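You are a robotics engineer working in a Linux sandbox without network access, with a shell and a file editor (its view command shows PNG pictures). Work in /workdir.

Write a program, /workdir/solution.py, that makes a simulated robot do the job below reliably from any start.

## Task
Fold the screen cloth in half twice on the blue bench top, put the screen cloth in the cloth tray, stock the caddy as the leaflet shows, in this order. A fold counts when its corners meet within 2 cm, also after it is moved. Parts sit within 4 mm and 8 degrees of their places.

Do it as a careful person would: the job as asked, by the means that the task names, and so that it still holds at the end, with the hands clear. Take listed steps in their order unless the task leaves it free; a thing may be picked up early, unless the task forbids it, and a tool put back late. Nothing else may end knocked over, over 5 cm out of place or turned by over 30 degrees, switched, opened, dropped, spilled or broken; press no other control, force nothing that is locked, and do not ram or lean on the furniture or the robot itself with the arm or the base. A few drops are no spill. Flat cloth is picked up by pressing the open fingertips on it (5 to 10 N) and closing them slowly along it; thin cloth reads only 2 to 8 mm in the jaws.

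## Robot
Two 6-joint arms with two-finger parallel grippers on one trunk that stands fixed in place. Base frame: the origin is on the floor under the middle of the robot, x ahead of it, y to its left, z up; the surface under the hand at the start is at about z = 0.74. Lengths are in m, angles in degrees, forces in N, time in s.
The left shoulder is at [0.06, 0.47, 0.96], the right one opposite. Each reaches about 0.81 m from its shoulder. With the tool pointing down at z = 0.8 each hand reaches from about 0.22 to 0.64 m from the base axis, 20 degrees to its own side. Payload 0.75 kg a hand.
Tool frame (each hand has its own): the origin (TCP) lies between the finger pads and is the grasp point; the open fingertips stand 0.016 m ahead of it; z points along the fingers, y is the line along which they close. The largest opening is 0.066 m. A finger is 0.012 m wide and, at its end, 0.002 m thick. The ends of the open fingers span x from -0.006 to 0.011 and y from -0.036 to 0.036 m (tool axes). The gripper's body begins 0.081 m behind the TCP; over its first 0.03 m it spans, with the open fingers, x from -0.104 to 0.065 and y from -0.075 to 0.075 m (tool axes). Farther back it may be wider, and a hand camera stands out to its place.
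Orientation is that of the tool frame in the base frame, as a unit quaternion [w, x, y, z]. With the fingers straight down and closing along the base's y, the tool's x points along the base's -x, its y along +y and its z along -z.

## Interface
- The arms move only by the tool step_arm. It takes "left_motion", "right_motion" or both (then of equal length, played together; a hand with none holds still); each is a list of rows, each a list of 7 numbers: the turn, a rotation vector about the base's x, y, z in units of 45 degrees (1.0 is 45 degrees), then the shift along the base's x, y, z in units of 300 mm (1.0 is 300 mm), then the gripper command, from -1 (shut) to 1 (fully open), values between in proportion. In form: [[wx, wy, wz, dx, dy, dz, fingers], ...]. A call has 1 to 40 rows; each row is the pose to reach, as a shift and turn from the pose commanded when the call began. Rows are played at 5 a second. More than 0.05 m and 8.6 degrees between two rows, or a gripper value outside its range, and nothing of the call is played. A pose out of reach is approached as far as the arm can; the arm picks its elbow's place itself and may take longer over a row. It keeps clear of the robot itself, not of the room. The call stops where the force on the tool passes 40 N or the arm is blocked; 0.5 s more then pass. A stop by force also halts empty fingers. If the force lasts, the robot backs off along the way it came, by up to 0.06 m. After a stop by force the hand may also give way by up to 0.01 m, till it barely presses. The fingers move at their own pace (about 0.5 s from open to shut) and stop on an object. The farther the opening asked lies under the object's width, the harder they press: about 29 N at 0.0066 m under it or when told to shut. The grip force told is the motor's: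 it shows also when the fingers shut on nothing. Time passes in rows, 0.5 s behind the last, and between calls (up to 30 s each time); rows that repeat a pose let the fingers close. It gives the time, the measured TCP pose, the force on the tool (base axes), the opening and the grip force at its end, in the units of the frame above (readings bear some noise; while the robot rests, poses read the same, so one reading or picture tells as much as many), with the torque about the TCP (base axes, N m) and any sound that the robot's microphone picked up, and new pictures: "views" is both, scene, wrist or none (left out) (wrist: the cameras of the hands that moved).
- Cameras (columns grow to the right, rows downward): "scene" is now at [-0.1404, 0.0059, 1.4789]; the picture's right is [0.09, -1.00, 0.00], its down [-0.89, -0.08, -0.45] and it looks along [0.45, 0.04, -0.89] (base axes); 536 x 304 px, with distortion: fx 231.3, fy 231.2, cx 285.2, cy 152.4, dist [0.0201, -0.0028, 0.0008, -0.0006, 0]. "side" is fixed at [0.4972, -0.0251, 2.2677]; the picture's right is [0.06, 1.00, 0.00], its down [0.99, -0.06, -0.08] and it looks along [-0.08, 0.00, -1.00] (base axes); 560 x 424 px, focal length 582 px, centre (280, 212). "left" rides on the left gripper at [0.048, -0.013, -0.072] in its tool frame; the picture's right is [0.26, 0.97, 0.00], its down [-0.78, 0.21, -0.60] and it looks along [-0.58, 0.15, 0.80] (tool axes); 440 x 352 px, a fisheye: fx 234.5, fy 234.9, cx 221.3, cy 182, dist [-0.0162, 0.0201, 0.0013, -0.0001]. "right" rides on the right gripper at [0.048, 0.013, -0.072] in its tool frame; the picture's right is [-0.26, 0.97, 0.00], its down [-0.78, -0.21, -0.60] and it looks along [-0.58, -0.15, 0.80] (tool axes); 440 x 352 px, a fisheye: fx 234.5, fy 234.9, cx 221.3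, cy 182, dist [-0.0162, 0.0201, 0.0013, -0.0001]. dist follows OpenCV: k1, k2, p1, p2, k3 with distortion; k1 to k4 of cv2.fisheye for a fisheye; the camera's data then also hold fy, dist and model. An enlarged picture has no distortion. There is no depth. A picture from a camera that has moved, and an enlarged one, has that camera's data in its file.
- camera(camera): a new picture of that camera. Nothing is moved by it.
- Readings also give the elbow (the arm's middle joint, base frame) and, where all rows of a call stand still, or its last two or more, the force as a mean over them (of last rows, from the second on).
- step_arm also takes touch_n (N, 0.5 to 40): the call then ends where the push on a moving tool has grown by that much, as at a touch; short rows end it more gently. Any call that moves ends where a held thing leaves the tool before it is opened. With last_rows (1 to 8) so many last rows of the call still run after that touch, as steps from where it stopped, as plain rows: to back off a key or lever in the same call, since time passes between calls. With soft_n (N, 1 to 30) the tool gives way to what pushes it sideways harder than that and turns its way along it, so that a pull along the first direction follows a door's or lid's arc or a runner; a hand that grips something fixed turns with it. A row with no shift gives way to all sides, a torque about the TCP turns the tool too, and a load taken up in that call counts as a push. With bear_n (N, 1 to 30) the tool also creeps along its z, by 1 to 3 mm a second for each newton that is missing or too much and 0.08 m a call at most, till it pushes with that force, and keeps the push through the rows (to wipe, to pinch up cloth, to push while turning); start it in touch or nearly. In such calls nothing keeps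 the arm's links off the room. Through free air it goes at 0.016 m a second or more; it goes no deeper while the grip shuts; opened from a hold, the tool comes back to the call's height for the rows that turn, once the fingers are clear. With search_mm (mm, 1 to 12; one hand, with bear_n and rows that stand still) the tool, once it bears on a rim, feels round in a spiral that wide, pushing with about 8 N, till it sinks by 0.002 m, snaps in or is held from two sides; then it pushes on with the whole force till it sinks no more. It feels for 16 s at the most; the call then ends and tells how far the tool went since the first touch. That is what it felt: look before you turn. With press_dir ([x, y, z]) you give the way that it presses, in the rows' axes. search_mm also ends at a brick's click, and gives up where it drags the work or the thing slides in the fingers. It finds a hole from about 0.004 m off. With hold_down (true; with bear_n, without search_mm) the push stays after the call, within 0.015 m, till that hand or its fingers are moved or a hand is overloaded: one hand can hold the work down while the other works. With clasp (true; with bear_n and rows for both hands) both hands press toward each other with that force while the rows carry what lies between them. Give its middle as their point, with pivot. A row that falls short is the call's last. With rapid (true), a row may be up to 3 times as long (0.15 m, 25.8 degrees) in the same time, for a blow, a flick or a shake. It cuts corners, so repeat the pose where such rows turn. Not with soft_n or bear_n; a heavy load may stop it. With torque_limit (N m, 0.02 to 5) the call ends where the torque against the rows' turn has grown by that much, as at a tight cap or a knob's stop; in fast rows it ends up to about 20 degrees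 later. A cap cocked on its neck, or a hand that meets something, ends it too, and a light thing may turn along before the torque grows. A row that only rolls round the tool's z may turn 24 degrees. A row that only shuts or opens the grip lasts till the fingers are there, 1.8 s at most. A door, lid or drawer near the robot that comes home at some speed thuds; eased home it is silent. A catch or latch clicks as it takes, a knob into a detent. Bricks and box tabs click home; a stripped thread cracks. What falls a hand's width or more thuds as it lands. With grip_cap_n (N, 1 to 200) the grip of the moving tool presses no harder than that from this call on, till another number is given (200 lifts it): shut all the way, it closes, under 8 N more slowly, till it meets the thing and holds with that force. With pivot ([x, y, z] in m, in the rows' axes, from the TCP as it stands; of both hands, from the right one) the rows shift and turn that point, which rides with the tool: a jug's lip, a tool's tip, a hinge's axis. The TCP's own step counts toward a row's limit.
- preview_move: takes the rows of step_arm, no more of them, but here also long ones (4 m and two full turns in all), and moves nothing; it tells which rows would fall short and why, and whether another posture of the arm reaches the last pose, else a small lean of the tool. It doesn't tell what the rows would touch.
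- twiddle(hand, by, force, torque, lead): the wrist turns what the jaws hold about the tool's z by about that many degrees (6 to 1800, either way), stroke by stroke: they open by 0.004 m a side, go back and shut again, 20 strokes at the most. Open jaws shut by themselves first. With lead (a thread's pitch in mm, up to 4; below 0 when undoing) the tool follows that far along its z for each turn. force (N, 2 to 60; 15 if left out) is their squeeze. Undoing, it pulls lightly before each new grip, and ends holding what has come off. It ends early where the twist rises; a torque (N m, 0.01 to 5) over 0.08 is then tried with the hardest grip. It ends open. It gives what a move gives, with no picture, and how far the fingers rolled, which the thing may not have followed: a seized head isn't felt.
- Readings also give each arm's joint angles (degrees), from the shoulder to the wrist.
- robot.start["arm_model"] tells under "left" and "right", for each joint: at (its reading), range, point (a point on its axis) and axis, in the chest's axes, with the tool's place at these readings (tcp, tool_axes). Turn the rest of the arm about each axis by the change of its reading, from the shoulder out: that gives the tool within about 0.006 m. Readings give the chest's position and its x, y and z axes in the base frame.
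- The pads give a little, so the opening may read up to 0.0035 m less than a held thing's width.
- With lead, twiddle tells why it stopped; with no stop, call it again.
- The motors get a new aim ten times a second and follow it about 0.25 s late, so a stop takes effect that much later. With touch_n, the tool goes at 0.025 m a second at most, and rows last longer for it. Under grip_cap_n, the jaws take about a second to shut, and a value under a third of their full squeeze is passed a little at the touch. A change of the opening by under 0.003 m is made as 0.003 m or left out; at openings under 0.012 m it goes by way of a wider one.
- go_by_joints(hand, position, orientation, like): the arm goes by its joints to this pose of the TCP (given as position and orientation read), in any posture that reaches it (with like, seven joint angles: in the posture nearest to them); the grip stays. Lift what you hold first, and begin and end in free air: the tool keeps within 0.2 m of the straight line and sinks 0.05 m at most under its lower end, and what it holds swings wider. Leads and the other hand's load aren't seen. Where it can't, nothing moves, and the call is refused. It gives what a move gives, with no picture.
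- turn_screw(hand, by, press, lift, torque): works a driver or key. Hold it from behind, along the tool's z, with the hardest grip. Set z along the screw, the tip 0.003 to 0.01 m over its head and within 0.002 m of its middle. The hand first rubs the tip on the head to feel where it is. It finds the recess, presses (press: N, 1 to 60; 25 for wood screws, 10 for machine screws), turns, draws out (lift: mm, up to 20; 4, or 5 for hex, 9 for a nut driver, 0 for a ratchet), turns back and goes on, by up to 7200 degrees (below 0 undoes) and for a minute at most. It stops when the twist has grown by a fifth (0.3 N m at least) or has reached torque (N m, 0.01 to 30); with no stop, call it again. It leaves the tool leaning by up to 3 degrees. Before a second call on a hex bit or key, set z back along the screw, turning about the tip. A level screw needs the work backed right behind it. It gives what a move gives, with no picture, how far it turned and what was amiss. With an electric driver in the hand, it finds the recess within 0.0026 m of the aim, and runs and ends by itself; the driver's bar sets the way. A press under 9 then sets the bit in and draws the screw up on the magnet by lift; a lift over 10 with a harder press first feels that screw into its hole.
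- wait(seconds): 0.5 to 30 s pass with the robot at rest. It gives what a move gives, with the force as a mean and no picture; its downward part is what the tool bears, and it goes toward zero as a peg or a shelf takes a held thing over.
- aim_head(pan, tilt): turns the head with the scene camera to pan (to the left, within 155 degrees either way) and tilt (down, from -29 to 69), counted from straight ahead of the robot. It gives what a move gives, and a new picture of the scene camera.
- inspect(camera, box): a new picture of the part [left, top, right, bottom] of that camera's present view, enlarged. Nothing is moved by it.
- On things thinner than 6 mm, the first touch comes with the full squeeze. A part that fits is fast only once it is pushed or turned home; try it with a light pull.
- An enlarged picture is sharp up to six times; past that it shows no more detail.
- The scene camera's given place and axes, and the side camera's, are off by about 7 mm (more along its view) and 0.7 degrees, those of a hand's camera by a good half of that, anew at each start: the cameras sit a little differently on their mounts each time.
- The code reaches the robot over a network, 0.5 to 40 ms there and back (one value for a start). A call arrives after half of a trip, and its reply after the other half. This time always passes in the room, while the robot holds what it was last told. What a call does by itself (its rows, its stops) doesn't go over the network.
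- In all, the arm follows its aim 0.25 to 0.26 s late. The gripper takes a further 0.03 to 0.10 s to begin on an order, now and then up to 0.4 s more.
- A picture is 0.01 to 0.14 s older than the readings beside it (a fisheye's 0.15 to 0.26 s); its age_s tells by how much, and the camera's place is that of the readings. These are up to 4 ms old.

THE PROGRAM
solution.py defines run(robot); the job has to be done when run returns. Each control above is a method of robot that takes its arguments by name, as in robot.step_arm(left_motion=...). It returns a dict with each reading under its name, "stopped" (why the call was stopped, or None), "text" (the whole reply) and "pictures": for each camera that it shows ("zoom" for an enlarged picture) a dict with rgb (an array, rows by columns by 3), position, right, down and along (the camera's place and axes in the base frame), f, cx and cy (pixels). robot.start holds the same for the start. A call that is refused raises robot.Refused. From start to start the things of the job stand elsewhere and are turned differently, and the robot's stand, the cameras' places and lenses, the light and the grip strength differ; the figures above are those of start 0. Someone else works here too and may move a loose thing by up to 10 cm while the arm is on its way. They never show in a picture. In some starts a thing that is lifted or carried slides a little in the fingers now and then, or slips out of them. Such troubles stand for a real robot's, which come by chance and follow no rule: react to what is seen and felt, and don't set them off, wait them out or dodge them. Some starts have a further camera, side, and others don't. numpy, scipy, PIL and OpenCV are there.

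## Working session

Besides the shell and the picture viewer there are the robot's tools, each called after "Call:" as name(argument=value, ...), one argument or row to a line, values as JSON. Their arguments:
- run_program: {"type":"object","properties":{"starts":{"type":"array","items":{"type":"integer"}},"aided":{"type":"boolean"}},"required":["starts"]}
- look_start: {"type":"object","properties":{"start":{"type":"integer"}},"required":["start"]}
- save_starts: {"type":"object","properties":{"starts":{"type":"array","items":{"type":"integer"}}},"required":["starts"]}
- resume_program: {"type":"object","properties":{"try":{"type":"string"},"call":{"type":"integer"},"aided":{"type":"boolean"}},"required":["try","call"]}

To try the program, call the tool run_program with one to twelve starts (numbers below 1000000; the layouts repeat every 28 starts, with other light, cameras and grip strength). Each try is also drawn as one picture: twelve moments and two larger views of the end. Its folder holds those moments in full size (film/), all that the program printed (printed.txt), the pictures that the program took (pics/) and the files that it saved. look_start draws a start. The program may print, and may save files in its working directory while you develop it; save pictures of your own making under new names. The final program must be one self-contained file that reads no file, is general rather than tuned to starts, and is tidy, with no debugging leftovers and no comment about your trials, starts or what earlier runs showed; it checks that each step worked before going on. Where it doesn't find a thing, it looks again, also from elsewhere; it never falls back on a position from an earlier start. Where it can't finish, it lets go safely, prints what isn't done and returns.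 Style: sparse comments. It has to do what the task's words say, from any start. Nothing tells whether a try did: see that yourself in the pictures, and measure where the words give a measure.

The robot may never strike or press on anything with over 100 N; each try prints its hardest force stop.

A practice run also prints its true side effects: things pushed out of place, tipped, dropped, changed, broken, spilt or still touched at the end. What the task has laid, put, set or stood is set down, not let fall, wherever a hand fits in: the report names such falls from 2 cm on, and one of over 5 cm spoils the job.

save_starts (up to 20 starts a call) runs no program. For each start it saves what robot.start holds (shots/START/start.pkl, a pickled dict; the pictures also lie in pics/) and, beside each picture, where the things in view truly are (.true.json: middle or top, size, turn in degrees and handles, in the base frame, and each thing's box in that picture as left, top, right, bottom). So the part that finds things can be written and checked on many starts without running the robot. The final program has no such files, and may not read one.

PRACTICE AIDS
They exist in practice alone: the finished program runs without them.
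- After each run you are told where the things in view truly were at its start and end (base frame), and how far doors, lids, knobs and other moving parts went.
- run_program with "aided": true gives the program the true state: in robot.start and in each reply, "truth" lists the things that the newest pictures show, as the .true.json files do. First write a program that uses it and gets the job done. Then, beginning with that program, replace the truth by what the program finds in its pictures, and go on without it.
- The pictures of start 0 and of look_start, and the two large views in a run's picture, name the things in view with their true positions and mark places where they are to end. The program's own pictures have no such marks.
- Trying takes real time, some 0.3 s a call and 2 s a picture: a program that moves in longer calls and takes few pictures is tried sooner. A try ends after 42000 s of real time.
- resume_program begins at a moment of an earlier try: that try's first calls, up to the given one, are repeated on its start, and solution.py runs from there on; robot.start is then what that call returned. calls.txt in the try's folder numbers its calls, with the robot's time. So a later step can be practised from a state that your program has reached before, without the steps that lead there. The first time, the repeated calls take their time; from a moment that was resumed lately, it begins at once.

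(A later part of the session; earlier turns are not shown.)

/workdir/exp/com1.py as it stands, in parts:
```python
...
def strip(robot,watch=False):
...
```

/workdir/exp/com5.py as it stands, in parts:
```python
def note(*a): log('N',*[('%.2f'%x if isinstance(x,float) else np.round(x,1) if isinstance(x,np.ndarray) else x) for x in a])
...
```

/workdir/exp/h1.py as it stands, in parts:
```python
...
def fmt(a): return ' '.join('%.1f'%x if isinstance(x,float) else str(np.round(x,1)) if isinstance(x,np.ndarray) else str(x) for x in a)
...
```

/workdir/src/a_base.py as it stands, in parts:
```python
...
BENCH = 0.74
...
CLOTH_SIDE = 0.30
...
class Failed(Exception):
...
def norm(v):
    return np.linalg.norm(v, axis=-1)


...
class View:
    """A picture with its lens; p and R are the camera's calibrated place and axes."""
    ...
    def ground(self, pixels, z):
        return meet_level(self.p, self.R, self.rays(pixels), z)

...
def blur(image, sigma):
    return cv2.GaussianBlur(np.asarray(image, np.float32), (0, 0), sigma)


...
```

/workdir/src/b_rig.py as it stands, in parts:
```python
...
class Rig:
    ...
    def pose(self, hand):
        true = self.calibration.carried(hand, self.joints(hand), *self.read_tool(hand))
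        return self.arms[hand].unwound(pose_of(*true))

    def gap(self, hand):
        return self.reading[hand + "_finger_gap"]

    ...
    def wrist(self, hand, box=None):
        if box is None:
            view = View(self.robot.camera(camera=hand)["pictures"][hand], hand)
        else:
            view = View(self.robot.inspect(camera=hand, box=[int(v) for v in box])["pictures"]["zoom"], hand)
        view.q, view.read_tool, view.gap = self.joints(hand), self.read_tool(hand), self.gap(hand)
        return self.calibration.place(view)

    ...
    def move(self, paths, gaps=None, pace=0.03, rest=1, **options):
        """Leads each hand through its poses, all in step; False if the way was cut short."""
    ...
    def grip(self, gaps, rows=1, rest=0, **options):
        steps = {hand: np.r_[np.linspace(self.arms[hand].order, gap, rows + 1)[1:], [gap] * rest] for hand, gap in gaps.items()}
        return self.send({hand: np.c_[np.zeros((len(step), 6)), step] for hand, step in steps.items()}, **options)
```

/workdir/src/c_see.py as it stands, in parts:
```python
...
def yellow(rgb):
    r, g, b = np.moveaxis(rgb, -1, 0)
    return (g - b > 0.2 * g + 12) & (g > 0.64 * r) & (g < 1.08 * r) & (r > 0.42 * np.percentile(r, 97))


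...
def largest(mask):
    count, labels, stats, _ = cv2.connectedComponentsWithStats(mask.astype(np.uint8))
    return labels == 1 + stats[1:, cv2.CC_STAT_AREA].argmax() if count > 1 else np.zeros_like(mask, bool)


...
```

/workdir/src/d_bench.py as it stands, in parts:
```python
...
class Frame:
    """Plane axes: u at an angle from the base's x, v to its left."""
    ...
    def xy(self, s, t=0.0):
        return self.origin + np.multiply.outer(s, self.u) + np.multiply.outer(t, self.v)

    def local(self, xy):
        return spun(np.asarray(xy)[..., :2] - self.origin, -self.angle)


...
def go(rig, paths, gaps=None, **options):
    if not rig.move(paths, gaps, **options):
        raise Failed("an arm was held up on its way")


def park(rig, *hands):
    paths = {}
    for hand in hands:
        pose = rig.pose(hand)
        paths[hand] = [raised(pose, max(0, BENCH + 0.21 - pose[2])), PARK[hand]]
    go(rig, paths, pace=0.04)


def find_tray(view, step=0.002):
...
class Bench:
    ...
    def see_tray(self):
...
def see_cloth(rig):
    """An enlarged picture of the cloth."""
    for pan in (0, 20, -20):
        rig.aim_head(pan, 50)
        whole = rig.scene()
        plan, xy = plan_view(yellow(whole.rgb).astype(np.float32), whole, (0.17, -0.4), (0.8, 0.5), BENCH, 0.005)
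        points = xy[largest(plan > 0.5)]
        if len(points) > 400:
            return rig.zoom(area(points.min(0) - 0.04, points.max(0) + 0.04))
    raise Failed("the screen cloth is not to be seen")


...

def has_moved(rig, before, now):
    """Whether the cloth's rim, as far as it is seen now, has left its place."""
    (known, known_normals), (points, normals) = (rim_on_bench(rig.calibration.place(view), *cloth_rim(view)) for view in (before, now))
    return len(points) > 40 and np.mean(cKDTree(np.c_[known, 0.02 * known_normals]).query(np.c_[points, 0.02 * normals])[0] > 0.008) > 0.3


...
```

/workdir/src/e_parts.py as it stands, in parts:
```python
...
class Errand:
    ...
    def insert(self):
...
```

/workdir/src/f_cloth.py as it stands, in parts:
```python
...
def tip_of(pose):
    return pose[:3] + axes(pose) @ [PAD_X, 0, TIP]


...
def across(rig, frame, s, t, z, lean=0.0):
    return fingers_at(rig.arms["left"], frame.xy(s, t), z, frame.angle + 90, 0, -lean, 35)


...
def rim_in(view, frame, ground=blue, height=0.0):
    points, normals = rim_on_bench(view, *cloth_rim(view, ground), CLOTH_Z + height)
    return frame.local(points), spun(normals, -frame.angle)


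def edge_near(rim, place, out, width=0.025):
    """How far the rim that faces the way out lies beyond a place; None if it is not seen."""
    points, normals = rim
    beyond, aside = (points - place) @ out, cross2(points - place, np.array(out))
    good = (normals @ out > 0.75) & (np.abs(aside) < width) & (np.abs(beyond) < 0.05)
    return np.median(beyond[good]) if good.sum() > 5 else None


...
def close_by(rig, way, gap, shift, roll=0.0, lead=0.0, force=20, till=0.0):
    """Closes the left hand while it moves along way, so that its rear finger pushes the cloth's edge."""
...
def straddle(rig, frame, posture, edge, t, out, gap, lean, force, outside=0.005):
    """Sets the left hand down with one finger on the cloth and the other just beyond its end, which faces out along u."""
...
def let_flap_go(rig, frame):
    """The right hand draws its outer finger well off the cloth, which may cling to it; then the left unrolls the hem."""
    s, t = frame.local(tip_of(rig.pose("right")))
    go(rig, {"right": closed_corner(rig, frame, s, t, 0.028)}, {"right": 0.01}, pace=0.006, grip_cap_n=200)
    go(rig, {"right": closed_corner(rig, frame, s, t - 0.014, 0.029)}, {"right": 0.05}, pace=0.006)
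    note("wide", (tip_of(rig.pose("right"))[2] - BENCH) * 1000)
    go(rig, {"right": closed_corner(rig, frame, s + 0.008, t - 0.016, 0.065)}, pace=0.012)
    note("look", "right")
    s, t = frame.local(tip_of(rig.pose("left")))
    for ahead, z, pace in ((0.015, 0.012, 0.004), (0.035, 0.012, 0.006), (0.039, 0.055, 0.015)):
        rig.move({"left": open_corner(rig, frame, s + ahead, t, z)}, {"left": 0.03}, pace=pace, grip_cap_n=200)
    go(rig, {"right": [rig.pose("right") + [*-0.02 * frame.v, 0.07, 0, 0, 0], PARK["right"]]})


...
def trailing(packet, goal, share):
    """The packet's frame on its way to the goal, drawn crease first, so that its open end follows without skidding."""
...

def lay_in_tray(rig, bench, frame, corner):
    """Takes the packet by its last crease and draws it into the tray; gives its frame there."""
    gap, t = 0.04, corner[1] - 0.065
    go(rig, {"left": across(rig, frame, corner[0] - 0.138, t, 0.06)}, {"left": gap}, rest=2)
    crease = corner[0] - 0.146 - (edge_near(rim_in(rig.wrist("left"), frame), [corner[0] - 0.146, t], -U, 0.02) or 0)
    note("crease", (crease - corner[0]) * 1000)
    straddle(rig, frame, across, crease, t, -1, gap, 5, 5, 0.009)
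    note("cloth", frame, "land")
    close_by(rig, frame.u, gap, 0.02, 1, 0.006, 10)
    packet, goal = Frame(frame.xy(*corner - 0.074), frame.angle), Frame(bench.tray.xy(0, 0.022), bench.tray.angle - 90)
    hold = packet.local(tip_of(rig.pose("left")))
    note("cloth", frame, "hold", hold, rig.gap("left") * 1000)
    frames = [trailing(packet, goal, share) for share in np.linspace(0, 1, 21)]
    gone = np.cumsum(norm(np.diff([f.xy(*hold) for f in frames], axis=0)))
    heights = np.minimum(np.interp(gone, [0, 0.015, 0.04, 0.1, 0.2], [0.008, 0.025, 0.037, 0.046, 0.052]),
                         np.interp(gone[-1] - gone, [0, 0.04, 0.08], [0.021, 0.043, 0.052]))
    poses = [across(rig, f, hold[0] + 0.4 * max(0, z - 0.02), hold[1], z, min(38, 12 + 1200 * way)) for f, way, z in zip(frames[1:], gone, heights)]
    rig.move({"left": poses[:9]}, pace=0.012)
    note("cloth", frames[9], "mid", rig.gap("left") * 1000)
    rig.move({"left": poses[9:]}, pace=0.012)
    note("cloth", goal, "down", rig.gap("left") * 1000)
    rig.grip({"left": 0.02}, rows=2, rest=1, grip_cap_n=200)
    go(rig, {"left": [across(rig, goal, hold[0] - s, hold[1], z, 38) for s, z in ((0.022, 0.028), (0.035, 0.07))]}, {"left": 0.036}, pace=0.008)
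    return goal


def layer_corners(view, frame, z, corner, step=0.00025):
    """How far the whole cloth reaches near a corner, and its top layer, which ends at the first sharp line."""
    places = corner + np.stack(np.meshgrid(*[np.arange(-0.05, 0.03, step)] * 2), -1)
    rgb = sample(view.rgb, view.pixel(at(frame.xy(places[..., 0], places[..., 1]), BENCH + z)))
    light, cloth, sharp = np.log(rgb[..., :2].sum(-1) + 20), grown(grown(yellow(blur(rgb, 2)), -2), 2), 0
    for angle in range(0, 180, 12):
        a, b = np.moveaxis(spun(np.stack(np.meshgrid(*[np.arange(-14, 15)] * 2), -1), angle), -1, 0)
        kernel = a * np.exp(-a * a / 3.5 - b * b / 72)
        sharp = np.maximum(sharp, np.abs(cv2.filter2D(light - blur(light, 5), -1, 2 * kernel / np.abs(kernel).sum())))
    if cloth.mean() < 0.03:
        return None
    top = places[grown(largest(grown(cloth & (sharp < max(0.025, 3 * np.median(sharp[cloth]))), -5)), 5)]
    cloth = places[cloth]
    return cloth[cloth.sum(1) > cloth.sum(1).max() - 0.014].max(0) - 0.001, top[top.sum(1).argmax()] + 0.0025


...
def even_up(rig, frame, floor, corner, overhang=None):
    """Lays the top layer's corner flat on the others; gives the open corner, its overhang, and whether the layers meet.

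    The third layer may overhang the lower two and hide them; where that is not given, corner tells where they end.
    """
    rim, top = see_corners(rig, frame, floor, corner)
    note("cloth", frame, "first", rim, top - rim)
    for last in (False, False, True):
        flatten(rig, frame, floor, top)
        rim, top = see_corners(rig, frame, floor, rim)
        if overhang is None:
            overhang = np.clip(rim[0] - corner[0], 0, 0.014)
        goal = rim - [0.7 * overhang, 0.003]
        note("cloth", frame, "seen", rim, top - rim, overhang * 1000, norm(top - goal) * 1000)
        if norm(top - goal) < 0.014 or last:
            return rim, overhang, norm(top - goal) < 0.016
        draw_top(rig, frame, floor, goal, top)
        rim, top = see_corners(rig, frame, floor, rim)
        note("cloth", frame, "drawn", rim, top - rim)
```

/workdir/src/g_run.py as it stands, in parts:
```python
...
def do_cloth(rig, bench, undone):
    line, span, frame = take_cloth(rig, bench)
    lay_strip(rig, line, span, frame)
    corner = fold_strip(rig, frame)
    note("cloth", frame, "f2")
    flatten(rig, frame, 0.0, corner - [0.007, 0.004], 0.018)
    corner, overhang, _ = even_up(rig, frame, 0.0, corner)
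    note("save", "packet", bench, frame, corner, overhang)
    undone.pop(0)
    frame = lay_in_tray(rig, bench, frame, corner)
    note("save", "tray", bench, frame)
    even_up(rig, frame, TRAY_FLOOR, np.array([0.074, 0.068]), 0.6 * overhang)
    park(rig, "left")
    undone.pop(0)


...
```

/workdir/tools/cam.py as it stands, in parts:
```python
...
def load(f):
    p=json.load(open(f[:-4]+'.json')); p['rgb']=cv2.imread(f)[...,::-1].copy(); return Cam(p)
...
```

```bash
cd /workdir && sed -i 's/    go(rig, {"right": closed_corner(rig, frame, s, t, 0.028)}, {"right": 0.01}/    rig.move({"right": closed_corner(rig, frame, s, t, 0.028)}, {"right": 0.01}/' src/f_cloth.py; grep -H -E 'MOVED|P trouble' runs/*/log.txt | cut -c6-170 | tail -30; grep -l 'P left' runs/*/log.txt | wc -l; grep -h 'P held' runs/198_*/log.txt runs/150_*/log.txt | python3 -c "
import sys,re,numpy as np
for l in sys.stdin:
    a=np.array(re.findall(r'\[([^\]]*)\]',l)[0].split(),float)
    if np.linalg.norm(a)>4: print(l[:120].strip())
"; grep -h 'P slid' runs/198_*/log.txt runs/150_*/log.txt | python3 -c "
import sys,re,numpy as np
for l in sys.stdin:
    a=np.array(re.findall(r'\[([^\]]*)\]',l)[0].split(),float)
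    if np.linalg.norm(a)>2.5: print(l[:120].strip())
"
```

```text
074_start124/log.txt:P trouble #194 the solvent bottle does not go into its hole true [-187.6  -49.2] z169 t24
074_start124/log.txt:P trouble #254 the solvent bottle does not go into its hole true [-188.6  -48.2] z166 t24
074_start124/log.txt:P trouble #320 the solvent bottle does not go into its hole true [-188.6  -47.2] z161 t17
074_start124/log.txt:P trouble #388 the solvent bottle does not go into its hole true [-186.6  -49.2] z152 t15
074_start125/log.txt:P trouble #213 the sticker tub does not go into its hole true [-0.5  0.4] z7 t0
074_start126/log.txt:P trouble #36 the air blower or its neighbours do not stay in place true [-162.9  254. ] z-29 t0
074_start126/log.txt:P trouble #44 the air blower or its neighbours do not stay in place true [-162.9  254. ] z-29 t0
074_start126/log.txt:P trouble #52 the air blower or its neighbours do not stay in place true [-162.9  254. ] z-29 t0
074_start126/log.txt:P trouble #60 the air blower or its neighbours do not stay in place true [-162.9  254. ] z-29 t0
074_start139/log.txt:P trouble #118 the screen spray is not between the fingers true [-289.8 -254. ] z-29 t0
074_start139/log.txt:P trouble #128 the screen spray is not between the fingers true [-289.8 -254. ] z-29 t0
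074_start139/log.txt:P trouble #138 the screen spray is not between the fingers true [-289.8 -254. ] z-29 t0
074_start139/log.txt:P trouble #148 the screen spray is not between the fingers true [-289.8 -254. ] z-29 t0
081_start154/log.txt:P trouble #244 an arm was held up on its way true [-170.3 -123.7] z-29 t0
081_start158/log.txt:P trouble #200 an arm was held up on its way true [-155.4 -155.3] z89 t3
081_start158/log.txt:P trouble #214 the things round the solvent bottle do not stay in place true [-197.4 -173.3] z-29 t0
081_start165/log.txt:MOVED call 38 screen cloth [0.437, 0.023, 0.741] [0.435, 0.012, 0.741]
081_start165/log.txt:MOVED call 38 cleaning caddy [0.483, -0.249, 0.754] [0.478, -0.264, 0.754]
081_start165/log.txt:MOVED call 51 screen cloth [0.435, 0.012, 0.741] [0.436, -0.007, 0.741]
081_start165/log.txt:MOVED call 51 cleaning caddy [0.477, -0.264, 0.754] [0.473, -0.284, 0.754]
081_start165/log.txt:MOVED call 64 screen cloth [0.436, -0.007, 0.741] [0.436, -0.02, 0.741]
081_start165/log.txt:MOVED call 64 cleaning caddy [0.473, -0.284, 0.754] [0.468, -0.299, 0.754]
081_start165/log.txt:MOVED call 77 cleaning caddy [0.468, -0.299, 0.754] [0.47, -0.318, 0.754]
112_start221/log.txt:MOVED call 54 cleaning caddy [0.48, -0.246, 0.754] [0.476, -0.239, 0.754]
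112_start221/log.txt:MOVED call 56 cleaning caddy [0.476, -0.239, 0.754] [0.471, -0.23, 0.754]
150_start352/log.txt:P trouble #150 an arm was held up on its way true [-247.8  162.5] z-29 t0
150_start354/log.txt:P trouble #211 an arm was held up on its way true [-162.4 -165.3] z89 t0
150_start359/log.txt:P trouble #307 the inspection torch does not go into its hole true [-1.8  0.5] z9 t0
158_start340/log.txt:MOVED call 14 inspection torch [0.256, -0.038, 0.782] [0.249, -0.042, 0.783]
207_start434/log.txt:P trouble #36 the things round the air blower do not stay in place true [-162.9  254. ] z-29 t0
68
P held #182 [-1.3  0.9  4.6] [ 2.2 -0.4] 26 25 30 37 31 34 29 37 31 true [1.  0.7] z94 t0
P held #199 [-3.7 -2.5  5.4] [-1.8  0.4] 26 32 32 30 39 36 29 36 16 true [ 3.3 -0.2] z93 t1
P held #250 [-2.   2.5 -3.4] [ 0.3 -1.3] 54 38 42 35 45 12 30 29 11 true [-2.1 -1.4] z99 t2
P held #274 [-4.3  0.1  0.2] [-2.8 -0.5] 44 46 25 32 40 16 22 30 8 true [2.1 2. ] z94 t4
P held #231 [ 1.5 -0.7  4.1] [-0.7 -1.9] 50 47 25 60 55 54 59 34 23 true [ 3.6 -3.3] z88 t2
P held #251 [-2.7  1.5  4.1] [ 1.9 -0.9] 26 24 24 41 21 38 22 22 12 true [-1.1  1.4] z92 t0
P held #212 [-0.8  0.3  5.3] [3. 1.] 32 35 28 37 34 43 31 32 36 true [-3.5  0.1] z95 t0
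P held #273 [-0.1  2.   4.3] [5.  0.7] 20 24 34 30 23 43 26 23 9 true [ 1.8 -2.3] z97 t0
P held #295 [-5.1 -0.   1.3] [-4.1 -3.8] 55 57 21 56 55 17 26 44 19 true [1.2 1.5] z97 t6
P slid #270 [ 2.1  0.4 -1.7] true [-2.8 -1.5] z3 t2
P slid #272 [ 1.9  0.7 -1.9] true [-1.8 -1.5] z4 t2
P slid #274 [ 1.7  0.  -2. ] true [-2.8 -0.5] z-8 t2
P slid #204 [0.7 0.4 2.7] true [ 1.5 -2.7] z1 t1
P slid #206 [-0.   0.4  2.6] true [ 0.5 -0.7] z-2 t1
P slid #208 [0.5 0.4 3. ] true [ 0.5 -2.7] z-14 t0
P slid #268 [ 1.5  0.7 -1.9] true [-2.2  1.1] z7 t1
P slid #272 [ 2.5  0.3 -1.4] true [-2.2  0.1] z-10 t1
P slid #254 [ 2.7  0.9 -0.3] 0.47 true [ 1.9 -0.4] z5 t2
P slid #256 [ 2.3  1.  -0.5] 0.44 true [-0.1 -2.4] z4 t2
P slid #270 [ 1.6 -0.1 -2.2] 0.34 true [-0.9  1. ] z9 t1
P slid #272 [ 1.4 -0.9 -2.5] 0.33 true [-0.9  1. ] z-6 t1
P slid #278 [ 2.2  0.2 -1.9] 0.34 true [-1.9 -1. ] z-5 t1
P slid #281 [ 2.3  1.  -1.3] 0.50 true [-1.8 -0.5] z7 t1
P slid #283 [ 2.3  1.1 -1.7] 0.49 true [-2.8 -1.5] z4 t1
P slid #287 [ 1.9  1.  -1.5] 0.49 true [-1.8  0.5] z8 t1
P slid #291 [ 2.   0.8 -1.5] 0.50 true [-1.8 -1.5] z4 t1
P slid #293 [ 2.2  1.2 -2. ] 0.41 true [-1.8 -0.5] z-7 t1
P slid #297 [ 2.4  1.  -1.6] 0.46 true [-0.8  0.5] z8 t0
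P slid #301 [ 2.4  0.6 -1.4] 0.49 true [-0.8 -0.5] z10 t1
P slid #303 [ 2.6  1.1 -1.8] 0.46 true [-1.8 -1.5] z5 t0
P slid #307 [ 2.6  1.  -1.6] 0.46 true [-1.8  0.5] z9 t0
```

```bash
cd /workdir && python3 - <<'E'
def rep(a,b):
    global s
    assert s.count(a)==1,a
    s=s.replace(a,b)
p='src/d_bench.py'; s=open(p).read()
rep("(0.17, -0.4), (0.8, 0.5), BENCH","(0.17, -0.4), (0.8, 0.75), BENCH")
rep('''def has_moved(''','''def see_packet(rig, expected):
    """The frame at the folded cloth's middle: the expected one, unless the cloth is seen to lie elsewhere."""
    view = see_cloth(rig)
    pixels = np.argwhere(largest(yellow(blur(view.rgb, 1))))[::3, ::-1]
    middle, sides, angle = cv2.minAreaRect(np.float32(view.ground(pixels, BENCH + 0.008)))
    note("packet", expected.local(middle) * 1000, np.array(sides) * 1000, float((angle - expected.angle + 45) % 90 - 45))
    if max(sides) > CLOTH_SIDE / 2 + 0.055:
        raise Failed("the cloth does not lie folded in four")
    if norm(expected.local(middle)) < 0.022:
        return expected
    return Frame(middle, expected.angle + (angle - expected.angle + 45) % 90 - 45)


def has_moved(''')
open(p,'w').write(s)

p='src/f_cloth.py'; s=open(p).read()
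a=s.index('def lay_in_tray'); b=s.index('def layer_corners')
s=s[:a]+'''def take_packet(rig, packet, gap=0.04, t=0.009):
    """Grips the packet by its last crease; False if it is not there."""
    go(rig, {"left": across(rig, packet, -0.064, t, 0.06)}, {"left": gap}, rest=2)
    rim = rim_in(rig.wrist("left"), packet)
    beyond = edge_near(rim, [-0.072, t], -U, 0.02)
    note("crease", beyond and beyond * 1000)
    if beyond is None or abs(beyond) > 0.025:
        return False
    straddle(rig, packet, across, -0.072 - beyond, t, -1, gap, 5, 5, 0.009)
    note("cloth", packet, "land")
    close_by(rig, packet.u, gap, 0.02, 1, 0.006, 10)
    return rig.gap("left") > 0.002


def draw_packet(rig, packet, goal):
    """Draws the held packet to the goal and lets it go; gives its frame as far as it got."""
    hold = packet.local(tip_of(rig.pose("left")))
    note("cloth", packet, "hold", hold, rig.gap("left") * 1000)
    frames = [trailing(packet, goal, share) for share in np.linspace(0, 1, 21)]
    gone = np.cumsum(norm(np.diff([f.xy(*hold) for f in frames], axis=0)))
    heights = np.minimum(np.interp(gone, [0, 0.015, 0.04, 0.1, 0.2], [0.008, 0.025, 0.037, 0.046, 0.052]),
                         np.interp(gone[-1] - gone, [0, 0.04, 0.08], [0.021, 0.043, 0.052]))
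    poses = [across(rig, f, hold[0] + 0.4 * max(0, z - 0.02), hold[1], z, min(38, 12 + 1200 * way)) for f, way, z in zip(frames[1:], gone, heights)]
    for stretch in (poses[:9], poses[9:]):
        rig.move({"left": stretch}, pace=0.012)
        if rig.gap("left") < 0.001:
            return min(frames, key=lambda frame: norm(frame.xy(*hold) - tip_of(rig.pose("left"))[:2]))
    note("cloth", goal, "down", rig.gap("left") * 1000)
    rig.grip({"left": 0.02}, rows=2, rest=1, grip_cap_n=200)
    go(rig, {"left": [across(rig, goal, hold[0] - s, hold[1], z, 38) for s, z in ((0.022, 0.028), (0.035, 0.07))]}, {"left": 0.036}, pace=0.008)
    return goal


def put_in_tray(rig, bench, packet):
    """Gives the packet's frame once it is seen to lie in the tray."""
    for _ in range(5):
        park(rig, "left")
        bench.see_tray()
        packet = see_packet(rig, packet)
        if np.abs(bench.tray.local(packet.origin)).max() < 0.04:
            return packet
        go(rig, {"left": across(rig, packet, -0.064, 0.02, 0.15)}, {"left": 0.04}, grip_cap_n=200)
        if take_packet(rig, packet):
            packet = draw_packet(rig, packet, Frame(bench.tray.xy(0, 0.022), bench.tray.angle - 90))
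        else:
            rig.grip({"left": 0.04}, rest=1, grip_cap_n=200)
    raise Failed("the folded cloth could not be brought into the tray")


'''+s[b:]
rep('''    """Lays the top layer's corner flat on the others; gives the open corner, its overhang, and whether the layers meet.''',
    '''    """Lays the top layer's corner flat on the others; gives the open corner and its overhang.''')
rep('''        if norm(top - goal) < 0.014 or last:
            return rim, overhang, norm(top - goal) < 0.016
''','''        if norm(top - goal) < (0.024 if last else 0.014):
            return rim, overhang
        if last:
            raise Failed("the folded cloth's corners do not meet")
''')
open(p,'w').write(s)

p='src/g_run.py'; s=open(p).read()
rep("corner, overhang, _ = even_up","corner, overhang = even_up")
rep("frame = lay_in_tray(rig, bench, frame, corner)","frame = put_in_tray(rig, bench, Frame(frame.xy(*corner - 0.074), frame.angle))")
open(p,'w').write(s)
E
grep -h 'N crease' runs/{184,190,198,207}_*/log.txt | cut -d' ' -f4 | sort -n | tr '\n' ' '
cat > /tmp/q.py <<'E'
import sys,glob,pickle,numpy as np,cv2
sys.path.insert(0,'/workdir/tools'); import ost
for s in range(426,438):
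    G,g,rig,b,frame=ost.load('207',s,'tray')
    f=sorted(glob.glob(f'/workdir/runs/207_start{s}/k_*z.pkl'))[-1]
    d=pickle.load(open(f,'rb')); v=G.View.__new__(G.View); v.__dict__.update(d['view']); v.rgb=v.rgb.astype(np.float32)
    g['see_cloth']=lambda rig:v; g['note']=lambda *a:print(s,G.fmt(a),end=' ')
    G.see_packet(rig,frame); t=G.find_tray(v); print(t and ((t.origin-b.tray.origin)*1000).round())
E
python3 /tmp/q.py
```

```text
-158.4 -153.3 -152.4 -152.3 -150.8 -150.4 -150.3 -150.1 -150.0 -149.5 -149.1 -149.1 -148.8 -148.7 -148.7 -148.5 -148.3 -148.1 -147.7 -147.4 -147.3 -147.1 -147.0 -147.0 -146.6 -145.8 -145.7 -145.6 -145.4 -145.2 -145.2 -145.0 -144.9 -144.7 -144.4 -144.4 -144.2 -143.7 -143.7 -143.3 -143.1 -142.5 -142.4 -142.1 -140.5 -139.3 -139.2 -137.8 426 packet [-3.1  1.1] [169.3 152.8] 15.3 [1. 1.]
427 packet [-3.9 -2. ] [160.8 159. ] 0.0 [1. 1.]
428 packet [-0.8 -5.5] [161.  161.1] 0.4 [1. 1.]
429 packet [ 4.1 -2.7] [160.9 162.9] -0.1 [1. 1.]
430 packet [-10.7  -7.8] [157.2 153.6] 0.1 [1. 1.]
431 packet [-2.1 -8.5] [163.9 155.2] 15.2 [0. 1.]
432 packet [-11.   -6.7] [160.3 151.6] 2.9 [2. 1.]
433 packet [-8.  -6.9] [169.3 159.2] 11.3 [2. 1.]
434 packet [-9.6 -5.5] [157.8 158.8] 0.2 [2. 1.]
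435 packet [-9.3 -7.4] [162.2 154.7] 1.0 [2. 2.]
436 packet [ 5.9 -1.9] [162.9 157.4] 3.4 [1. 1.]
437 packet [-3.5 -4.5] [164.4 152.8] 11.2 [1. 1.]
```

```bash
cd /workdir && wc -l src/*.py && cat tools/mk.sh && cat tools/final.py && cat exp/h1.py | head -120
```

```text
  170 src/a_base.py
  284 src/b_rig.py
   53 src/c_room.py
  119 src/c_see.py
  250 src/c_things.py
  186 src/d_bench.py
  221 src/e_parts.py
  501 src/f_cloth.py
   51 src/g_run.py
 1835 total
#!/bin/sh
cd /workdir; cat src/[a-g]_*.py exp/dbg.py exp/h1.py "$@" > solution.py; python3 tools/lint.py
import glob,re,sys
src=''.join(open(f).read() for f in sorted(glob.glob('/workdir/src/[a-g]_*.py')))
src=''.join(l for l in src.splitlines(True) if not re.match(r'\s*note\(',l))
open(sys.argv[1] if len(sys.argv)>1 else '/workdir/solution.py','w').write(src)
RIG=[None]; KEEP={}; NK=[0]
def keep(tag,v,**k):
    cv2.imwrite('s_%s.png'%tag,v.rgb[...,::-1].astype(np.uint8)); d=dict(v.__dict__); d['rgb']=v.rgb.astype(np.uint8); d['likeness']={}
    pickle.dump(dict(view=d,truth=dict(RIG[0].robot.T),**k),open('k_%s.pkl'%tag,'wb'))
_w=Rig.wrist; _z=Rig.zoom
def _wr(self,h,box=None):
    v=_w(self,h,box); keep('%03d%s'%(self.robot.n,h[0]),v); return v
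def _zo(self,p):
    v=_z(self,p); keep('%03dz'%self.robot.n,v); return v
Rig.wrist=_wr; Rig.zoom=_zo
mm=lambda a:' '.join('(%s)'%' '.join('%.0f'%(1000*v) for v in r) for r in a)
SC=[None]
def world(rig):
    """truth -> calibrated frame, by the spread cloth"""
    v,T=SC[0]; C=corners_in(rig,v); C=np.array([C[norm(C-t).argmin()] for t in T]); ang,sh=rigid_fit(T,C)
    return lambda xy: spun(np.array(xy)[...,:2],ang)+sh
_sc=see_cloth
def see_cloth(rig):
    v=_sc(rig)
    if rig.robot.T['screen cloth']['lies_open']>0.95 or SC[0] is None: SC[0]=v,tc(rig)[:,:2]
    return v
def fmt(a): return ' '.join('%.1f'%x if isinstance(x,float) else str(np.round(x,1)) if isinstance(x,np.ndarray) else str(x) for x in a)
def true_off(rig,p):
    t=rig.robot.T[p.name]; C=rig.robot.T['cleaning caddy']; return 'true %s z%.0f t%d'%(((t['centre'][:2]-spun(p.hole,C['yaw'])-C['centre'][:2])*1000).round(1),(t['foot_top_z'][0]-CADDY_TOP)*1000,t['tilt'])
def note(tag,*a):
    rig=RIG[0]; T=rig.robot.T; n='#%d'%rig.robot.n
    if tag=='tray': t=a[0].tray; log('N tray',n,t and ((t.origin-world(rig)(T['cloth tray inside']['top']))*1000).round(),a[0].edge)
    elif tag=='parts':
        to=world(rig); log('N parts',n,'caddy %.2f'%a[1],((a[0].caddy[:2]-to(T['cleaning caddy']['centre']))*1000).round(),' '.join('%.2f/%.0f'%(e,1000*norm(xy[:2]-to(T[p.name]['centre']))) for p,(xy,e) in a[2].items()))
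    elif tag=='cloth':
        f=a[0]; rig.zoom(around(f.xy(0.0),0.2)); t=T['screen cloth']; Q=tc(rig)[[3,0,1,2]]; L=np.c_[f.local(world(rig)(Q)),Q[:,2]-0.741]
        ex=[(np.array([np.nan if y is None else y for y in x])*1000) if isinstance(x,(list,np.ndarray)) else x for x in a[2:]]
        if a[1] in('f1','take','far'): txt=mm([L[1]-L[0],L[2]-L[3]])+' c3,c2 '+mm(L[[0,3],:2])
        else: txt=mm(L[1:]-L[0])+' max %.0f top %.0f c3 '%(1000*norm(Q[:,None]-Q).max(),t['top_z']*1000-740)+mm(L[:1])
        log('C',a[1],n,txt,fmt(ex))
    elif tag=='hang':
        f=a[0]; rig.zoom(around(f.xy(0.0),0.2)); Q=tc(rig)[[3,0,1,2]]; log('N hang',n,mm(np.c_[f.local(world(rig)(Q)),Q[:,2]-0.741]))
    elif tag=='save': save(*a)
    elif tag=='look': rig.wrist(a[0])
    elif tag=='FAILED': log('FAILED',n,*a)
    elif a and isinstance(a[0],Part): log('P',tag,n,fmt([('%.2f'%x if isinstance(x,float) else x) for x in a[1:]]),true_off(rig,a[0]) if tag in('over','left','trouble','slid','held') else '')
    else: log('N',tag,n,fmt(a))
_run=run
BN=[None]; _bi=Bench.__init__
def _binit(self,rig): _bi(self,rig); BN[0]=self
Bench.__init__=_binit
_ri=Rig.__init__
def _init(self,robot): _ri(self,robot); RIG[0]=self
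Rig.__init__=_init
def run(robot):
    _run(Spy(robot)); rig=RIG[0]; rig.aim_head(0,50); rig.zoom(area((0.2,-0.6),(0.7,0.6))); T=rig.robot.T; Q=tc(rig); tr=T['cloth tray inside']['top']
    log('R cloth max %.0f xy %.0f off %s'%(1000*norm(Q[:,None]-Q).max(),1000*norm((Q[:,None]-Q)[...,:2]).max(),mm([np.array(T['screen cloth']['centre'])-tr])),'| parts',*['ok' if norm(T[p.name]['centre'][:2]-spun(p.hole,T['cleaning caddy']['yaw'])-T['cleaning caddy']['centre'][:2])<0.004 and T[p.name]['tilt']<8 and abs(T[p.name]['foot_top_z'][0]-0.745)<0.003 else true_off(rig,p) for p in PARTS])
def plain(o):
    if isinstance(o,Part): return ('Part',o.name)
    if isinstance(o,(View,Frame,Arm)): return (type(o).__name__,{k:({} if k=='likeness' else v) for k,v in o.__dict__.items()})
    return ('raw',o)
def unplain(o):
    if o[0]=='Part': return [p for p in PARTS if p.name==o[1]][0]
    if o[0]=='raw': return o[1]
    x=globals()[o[0]].__new__(globals()[o[0]]); x.__dict__.update(o[1]); return x
def save(tag,b,*more):
    rig=RIG[0]; b=b or BN[0]; rig.grip({'left':rig.arms['left'].order}); log('SAVE',tag,rig.robot.n)
    pickle.dump(dict(x=rig.calibration.x,arms={h:plain(a) for h,a in rig.arms.items()},whole=plain(rig.whole),head=rig.head,reading={k:v for k,v in rig.reading.items() if k!='pictures'},T=rig.robot.T,sc=(plain(SC[0][0]),SC[0][1]),
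      parts={p.name:f for p,f in b.parts.items()},seated=[p.name for p in b.seated],caddy=b.caddy,tray=plain(b.tray),edge=b.edge,more=[plain(m) for m in more]),open('state_%s.pkl'%tag,'wb'))
def restore(robot,tag):
    import glob
    d=pickle.load(open(sorted(glob.glob('/workdir/runs/%s_start%d/state_%s.pkl'%(globals().get('FROM','*'),START,tag)))[0],'rb')); rig=RIG[0]=Rig.__new__(Rig); rig.robot=Spy(robot); rig.robot.T=d['T']
    rig.arms={h:unplain(a) for h,a in d['arms'].items()}; rig.calibration=Calibration(rig.arms); rig.calibration.x=d['x']; rig.calibration.solve(0); rig.whole=unplain(d['whole']); rig.head=d['head']; rig.reading=d['reading']; SC[0]=unplain(d['sc'][0]),d['sc'][1]
    b=Bench(rig); P={p.name:p for p in PARTS}; b.parts={P[n]:f for n,f in d['parts'].items()}; b.seated=[P[n] for n in d['seated']]; b.caddy=d['caddy']; b.tray=unplain(d['tray']); b.edge=d['edge']
    return rig,b,*[unplain(m) for m in d['more']]
```

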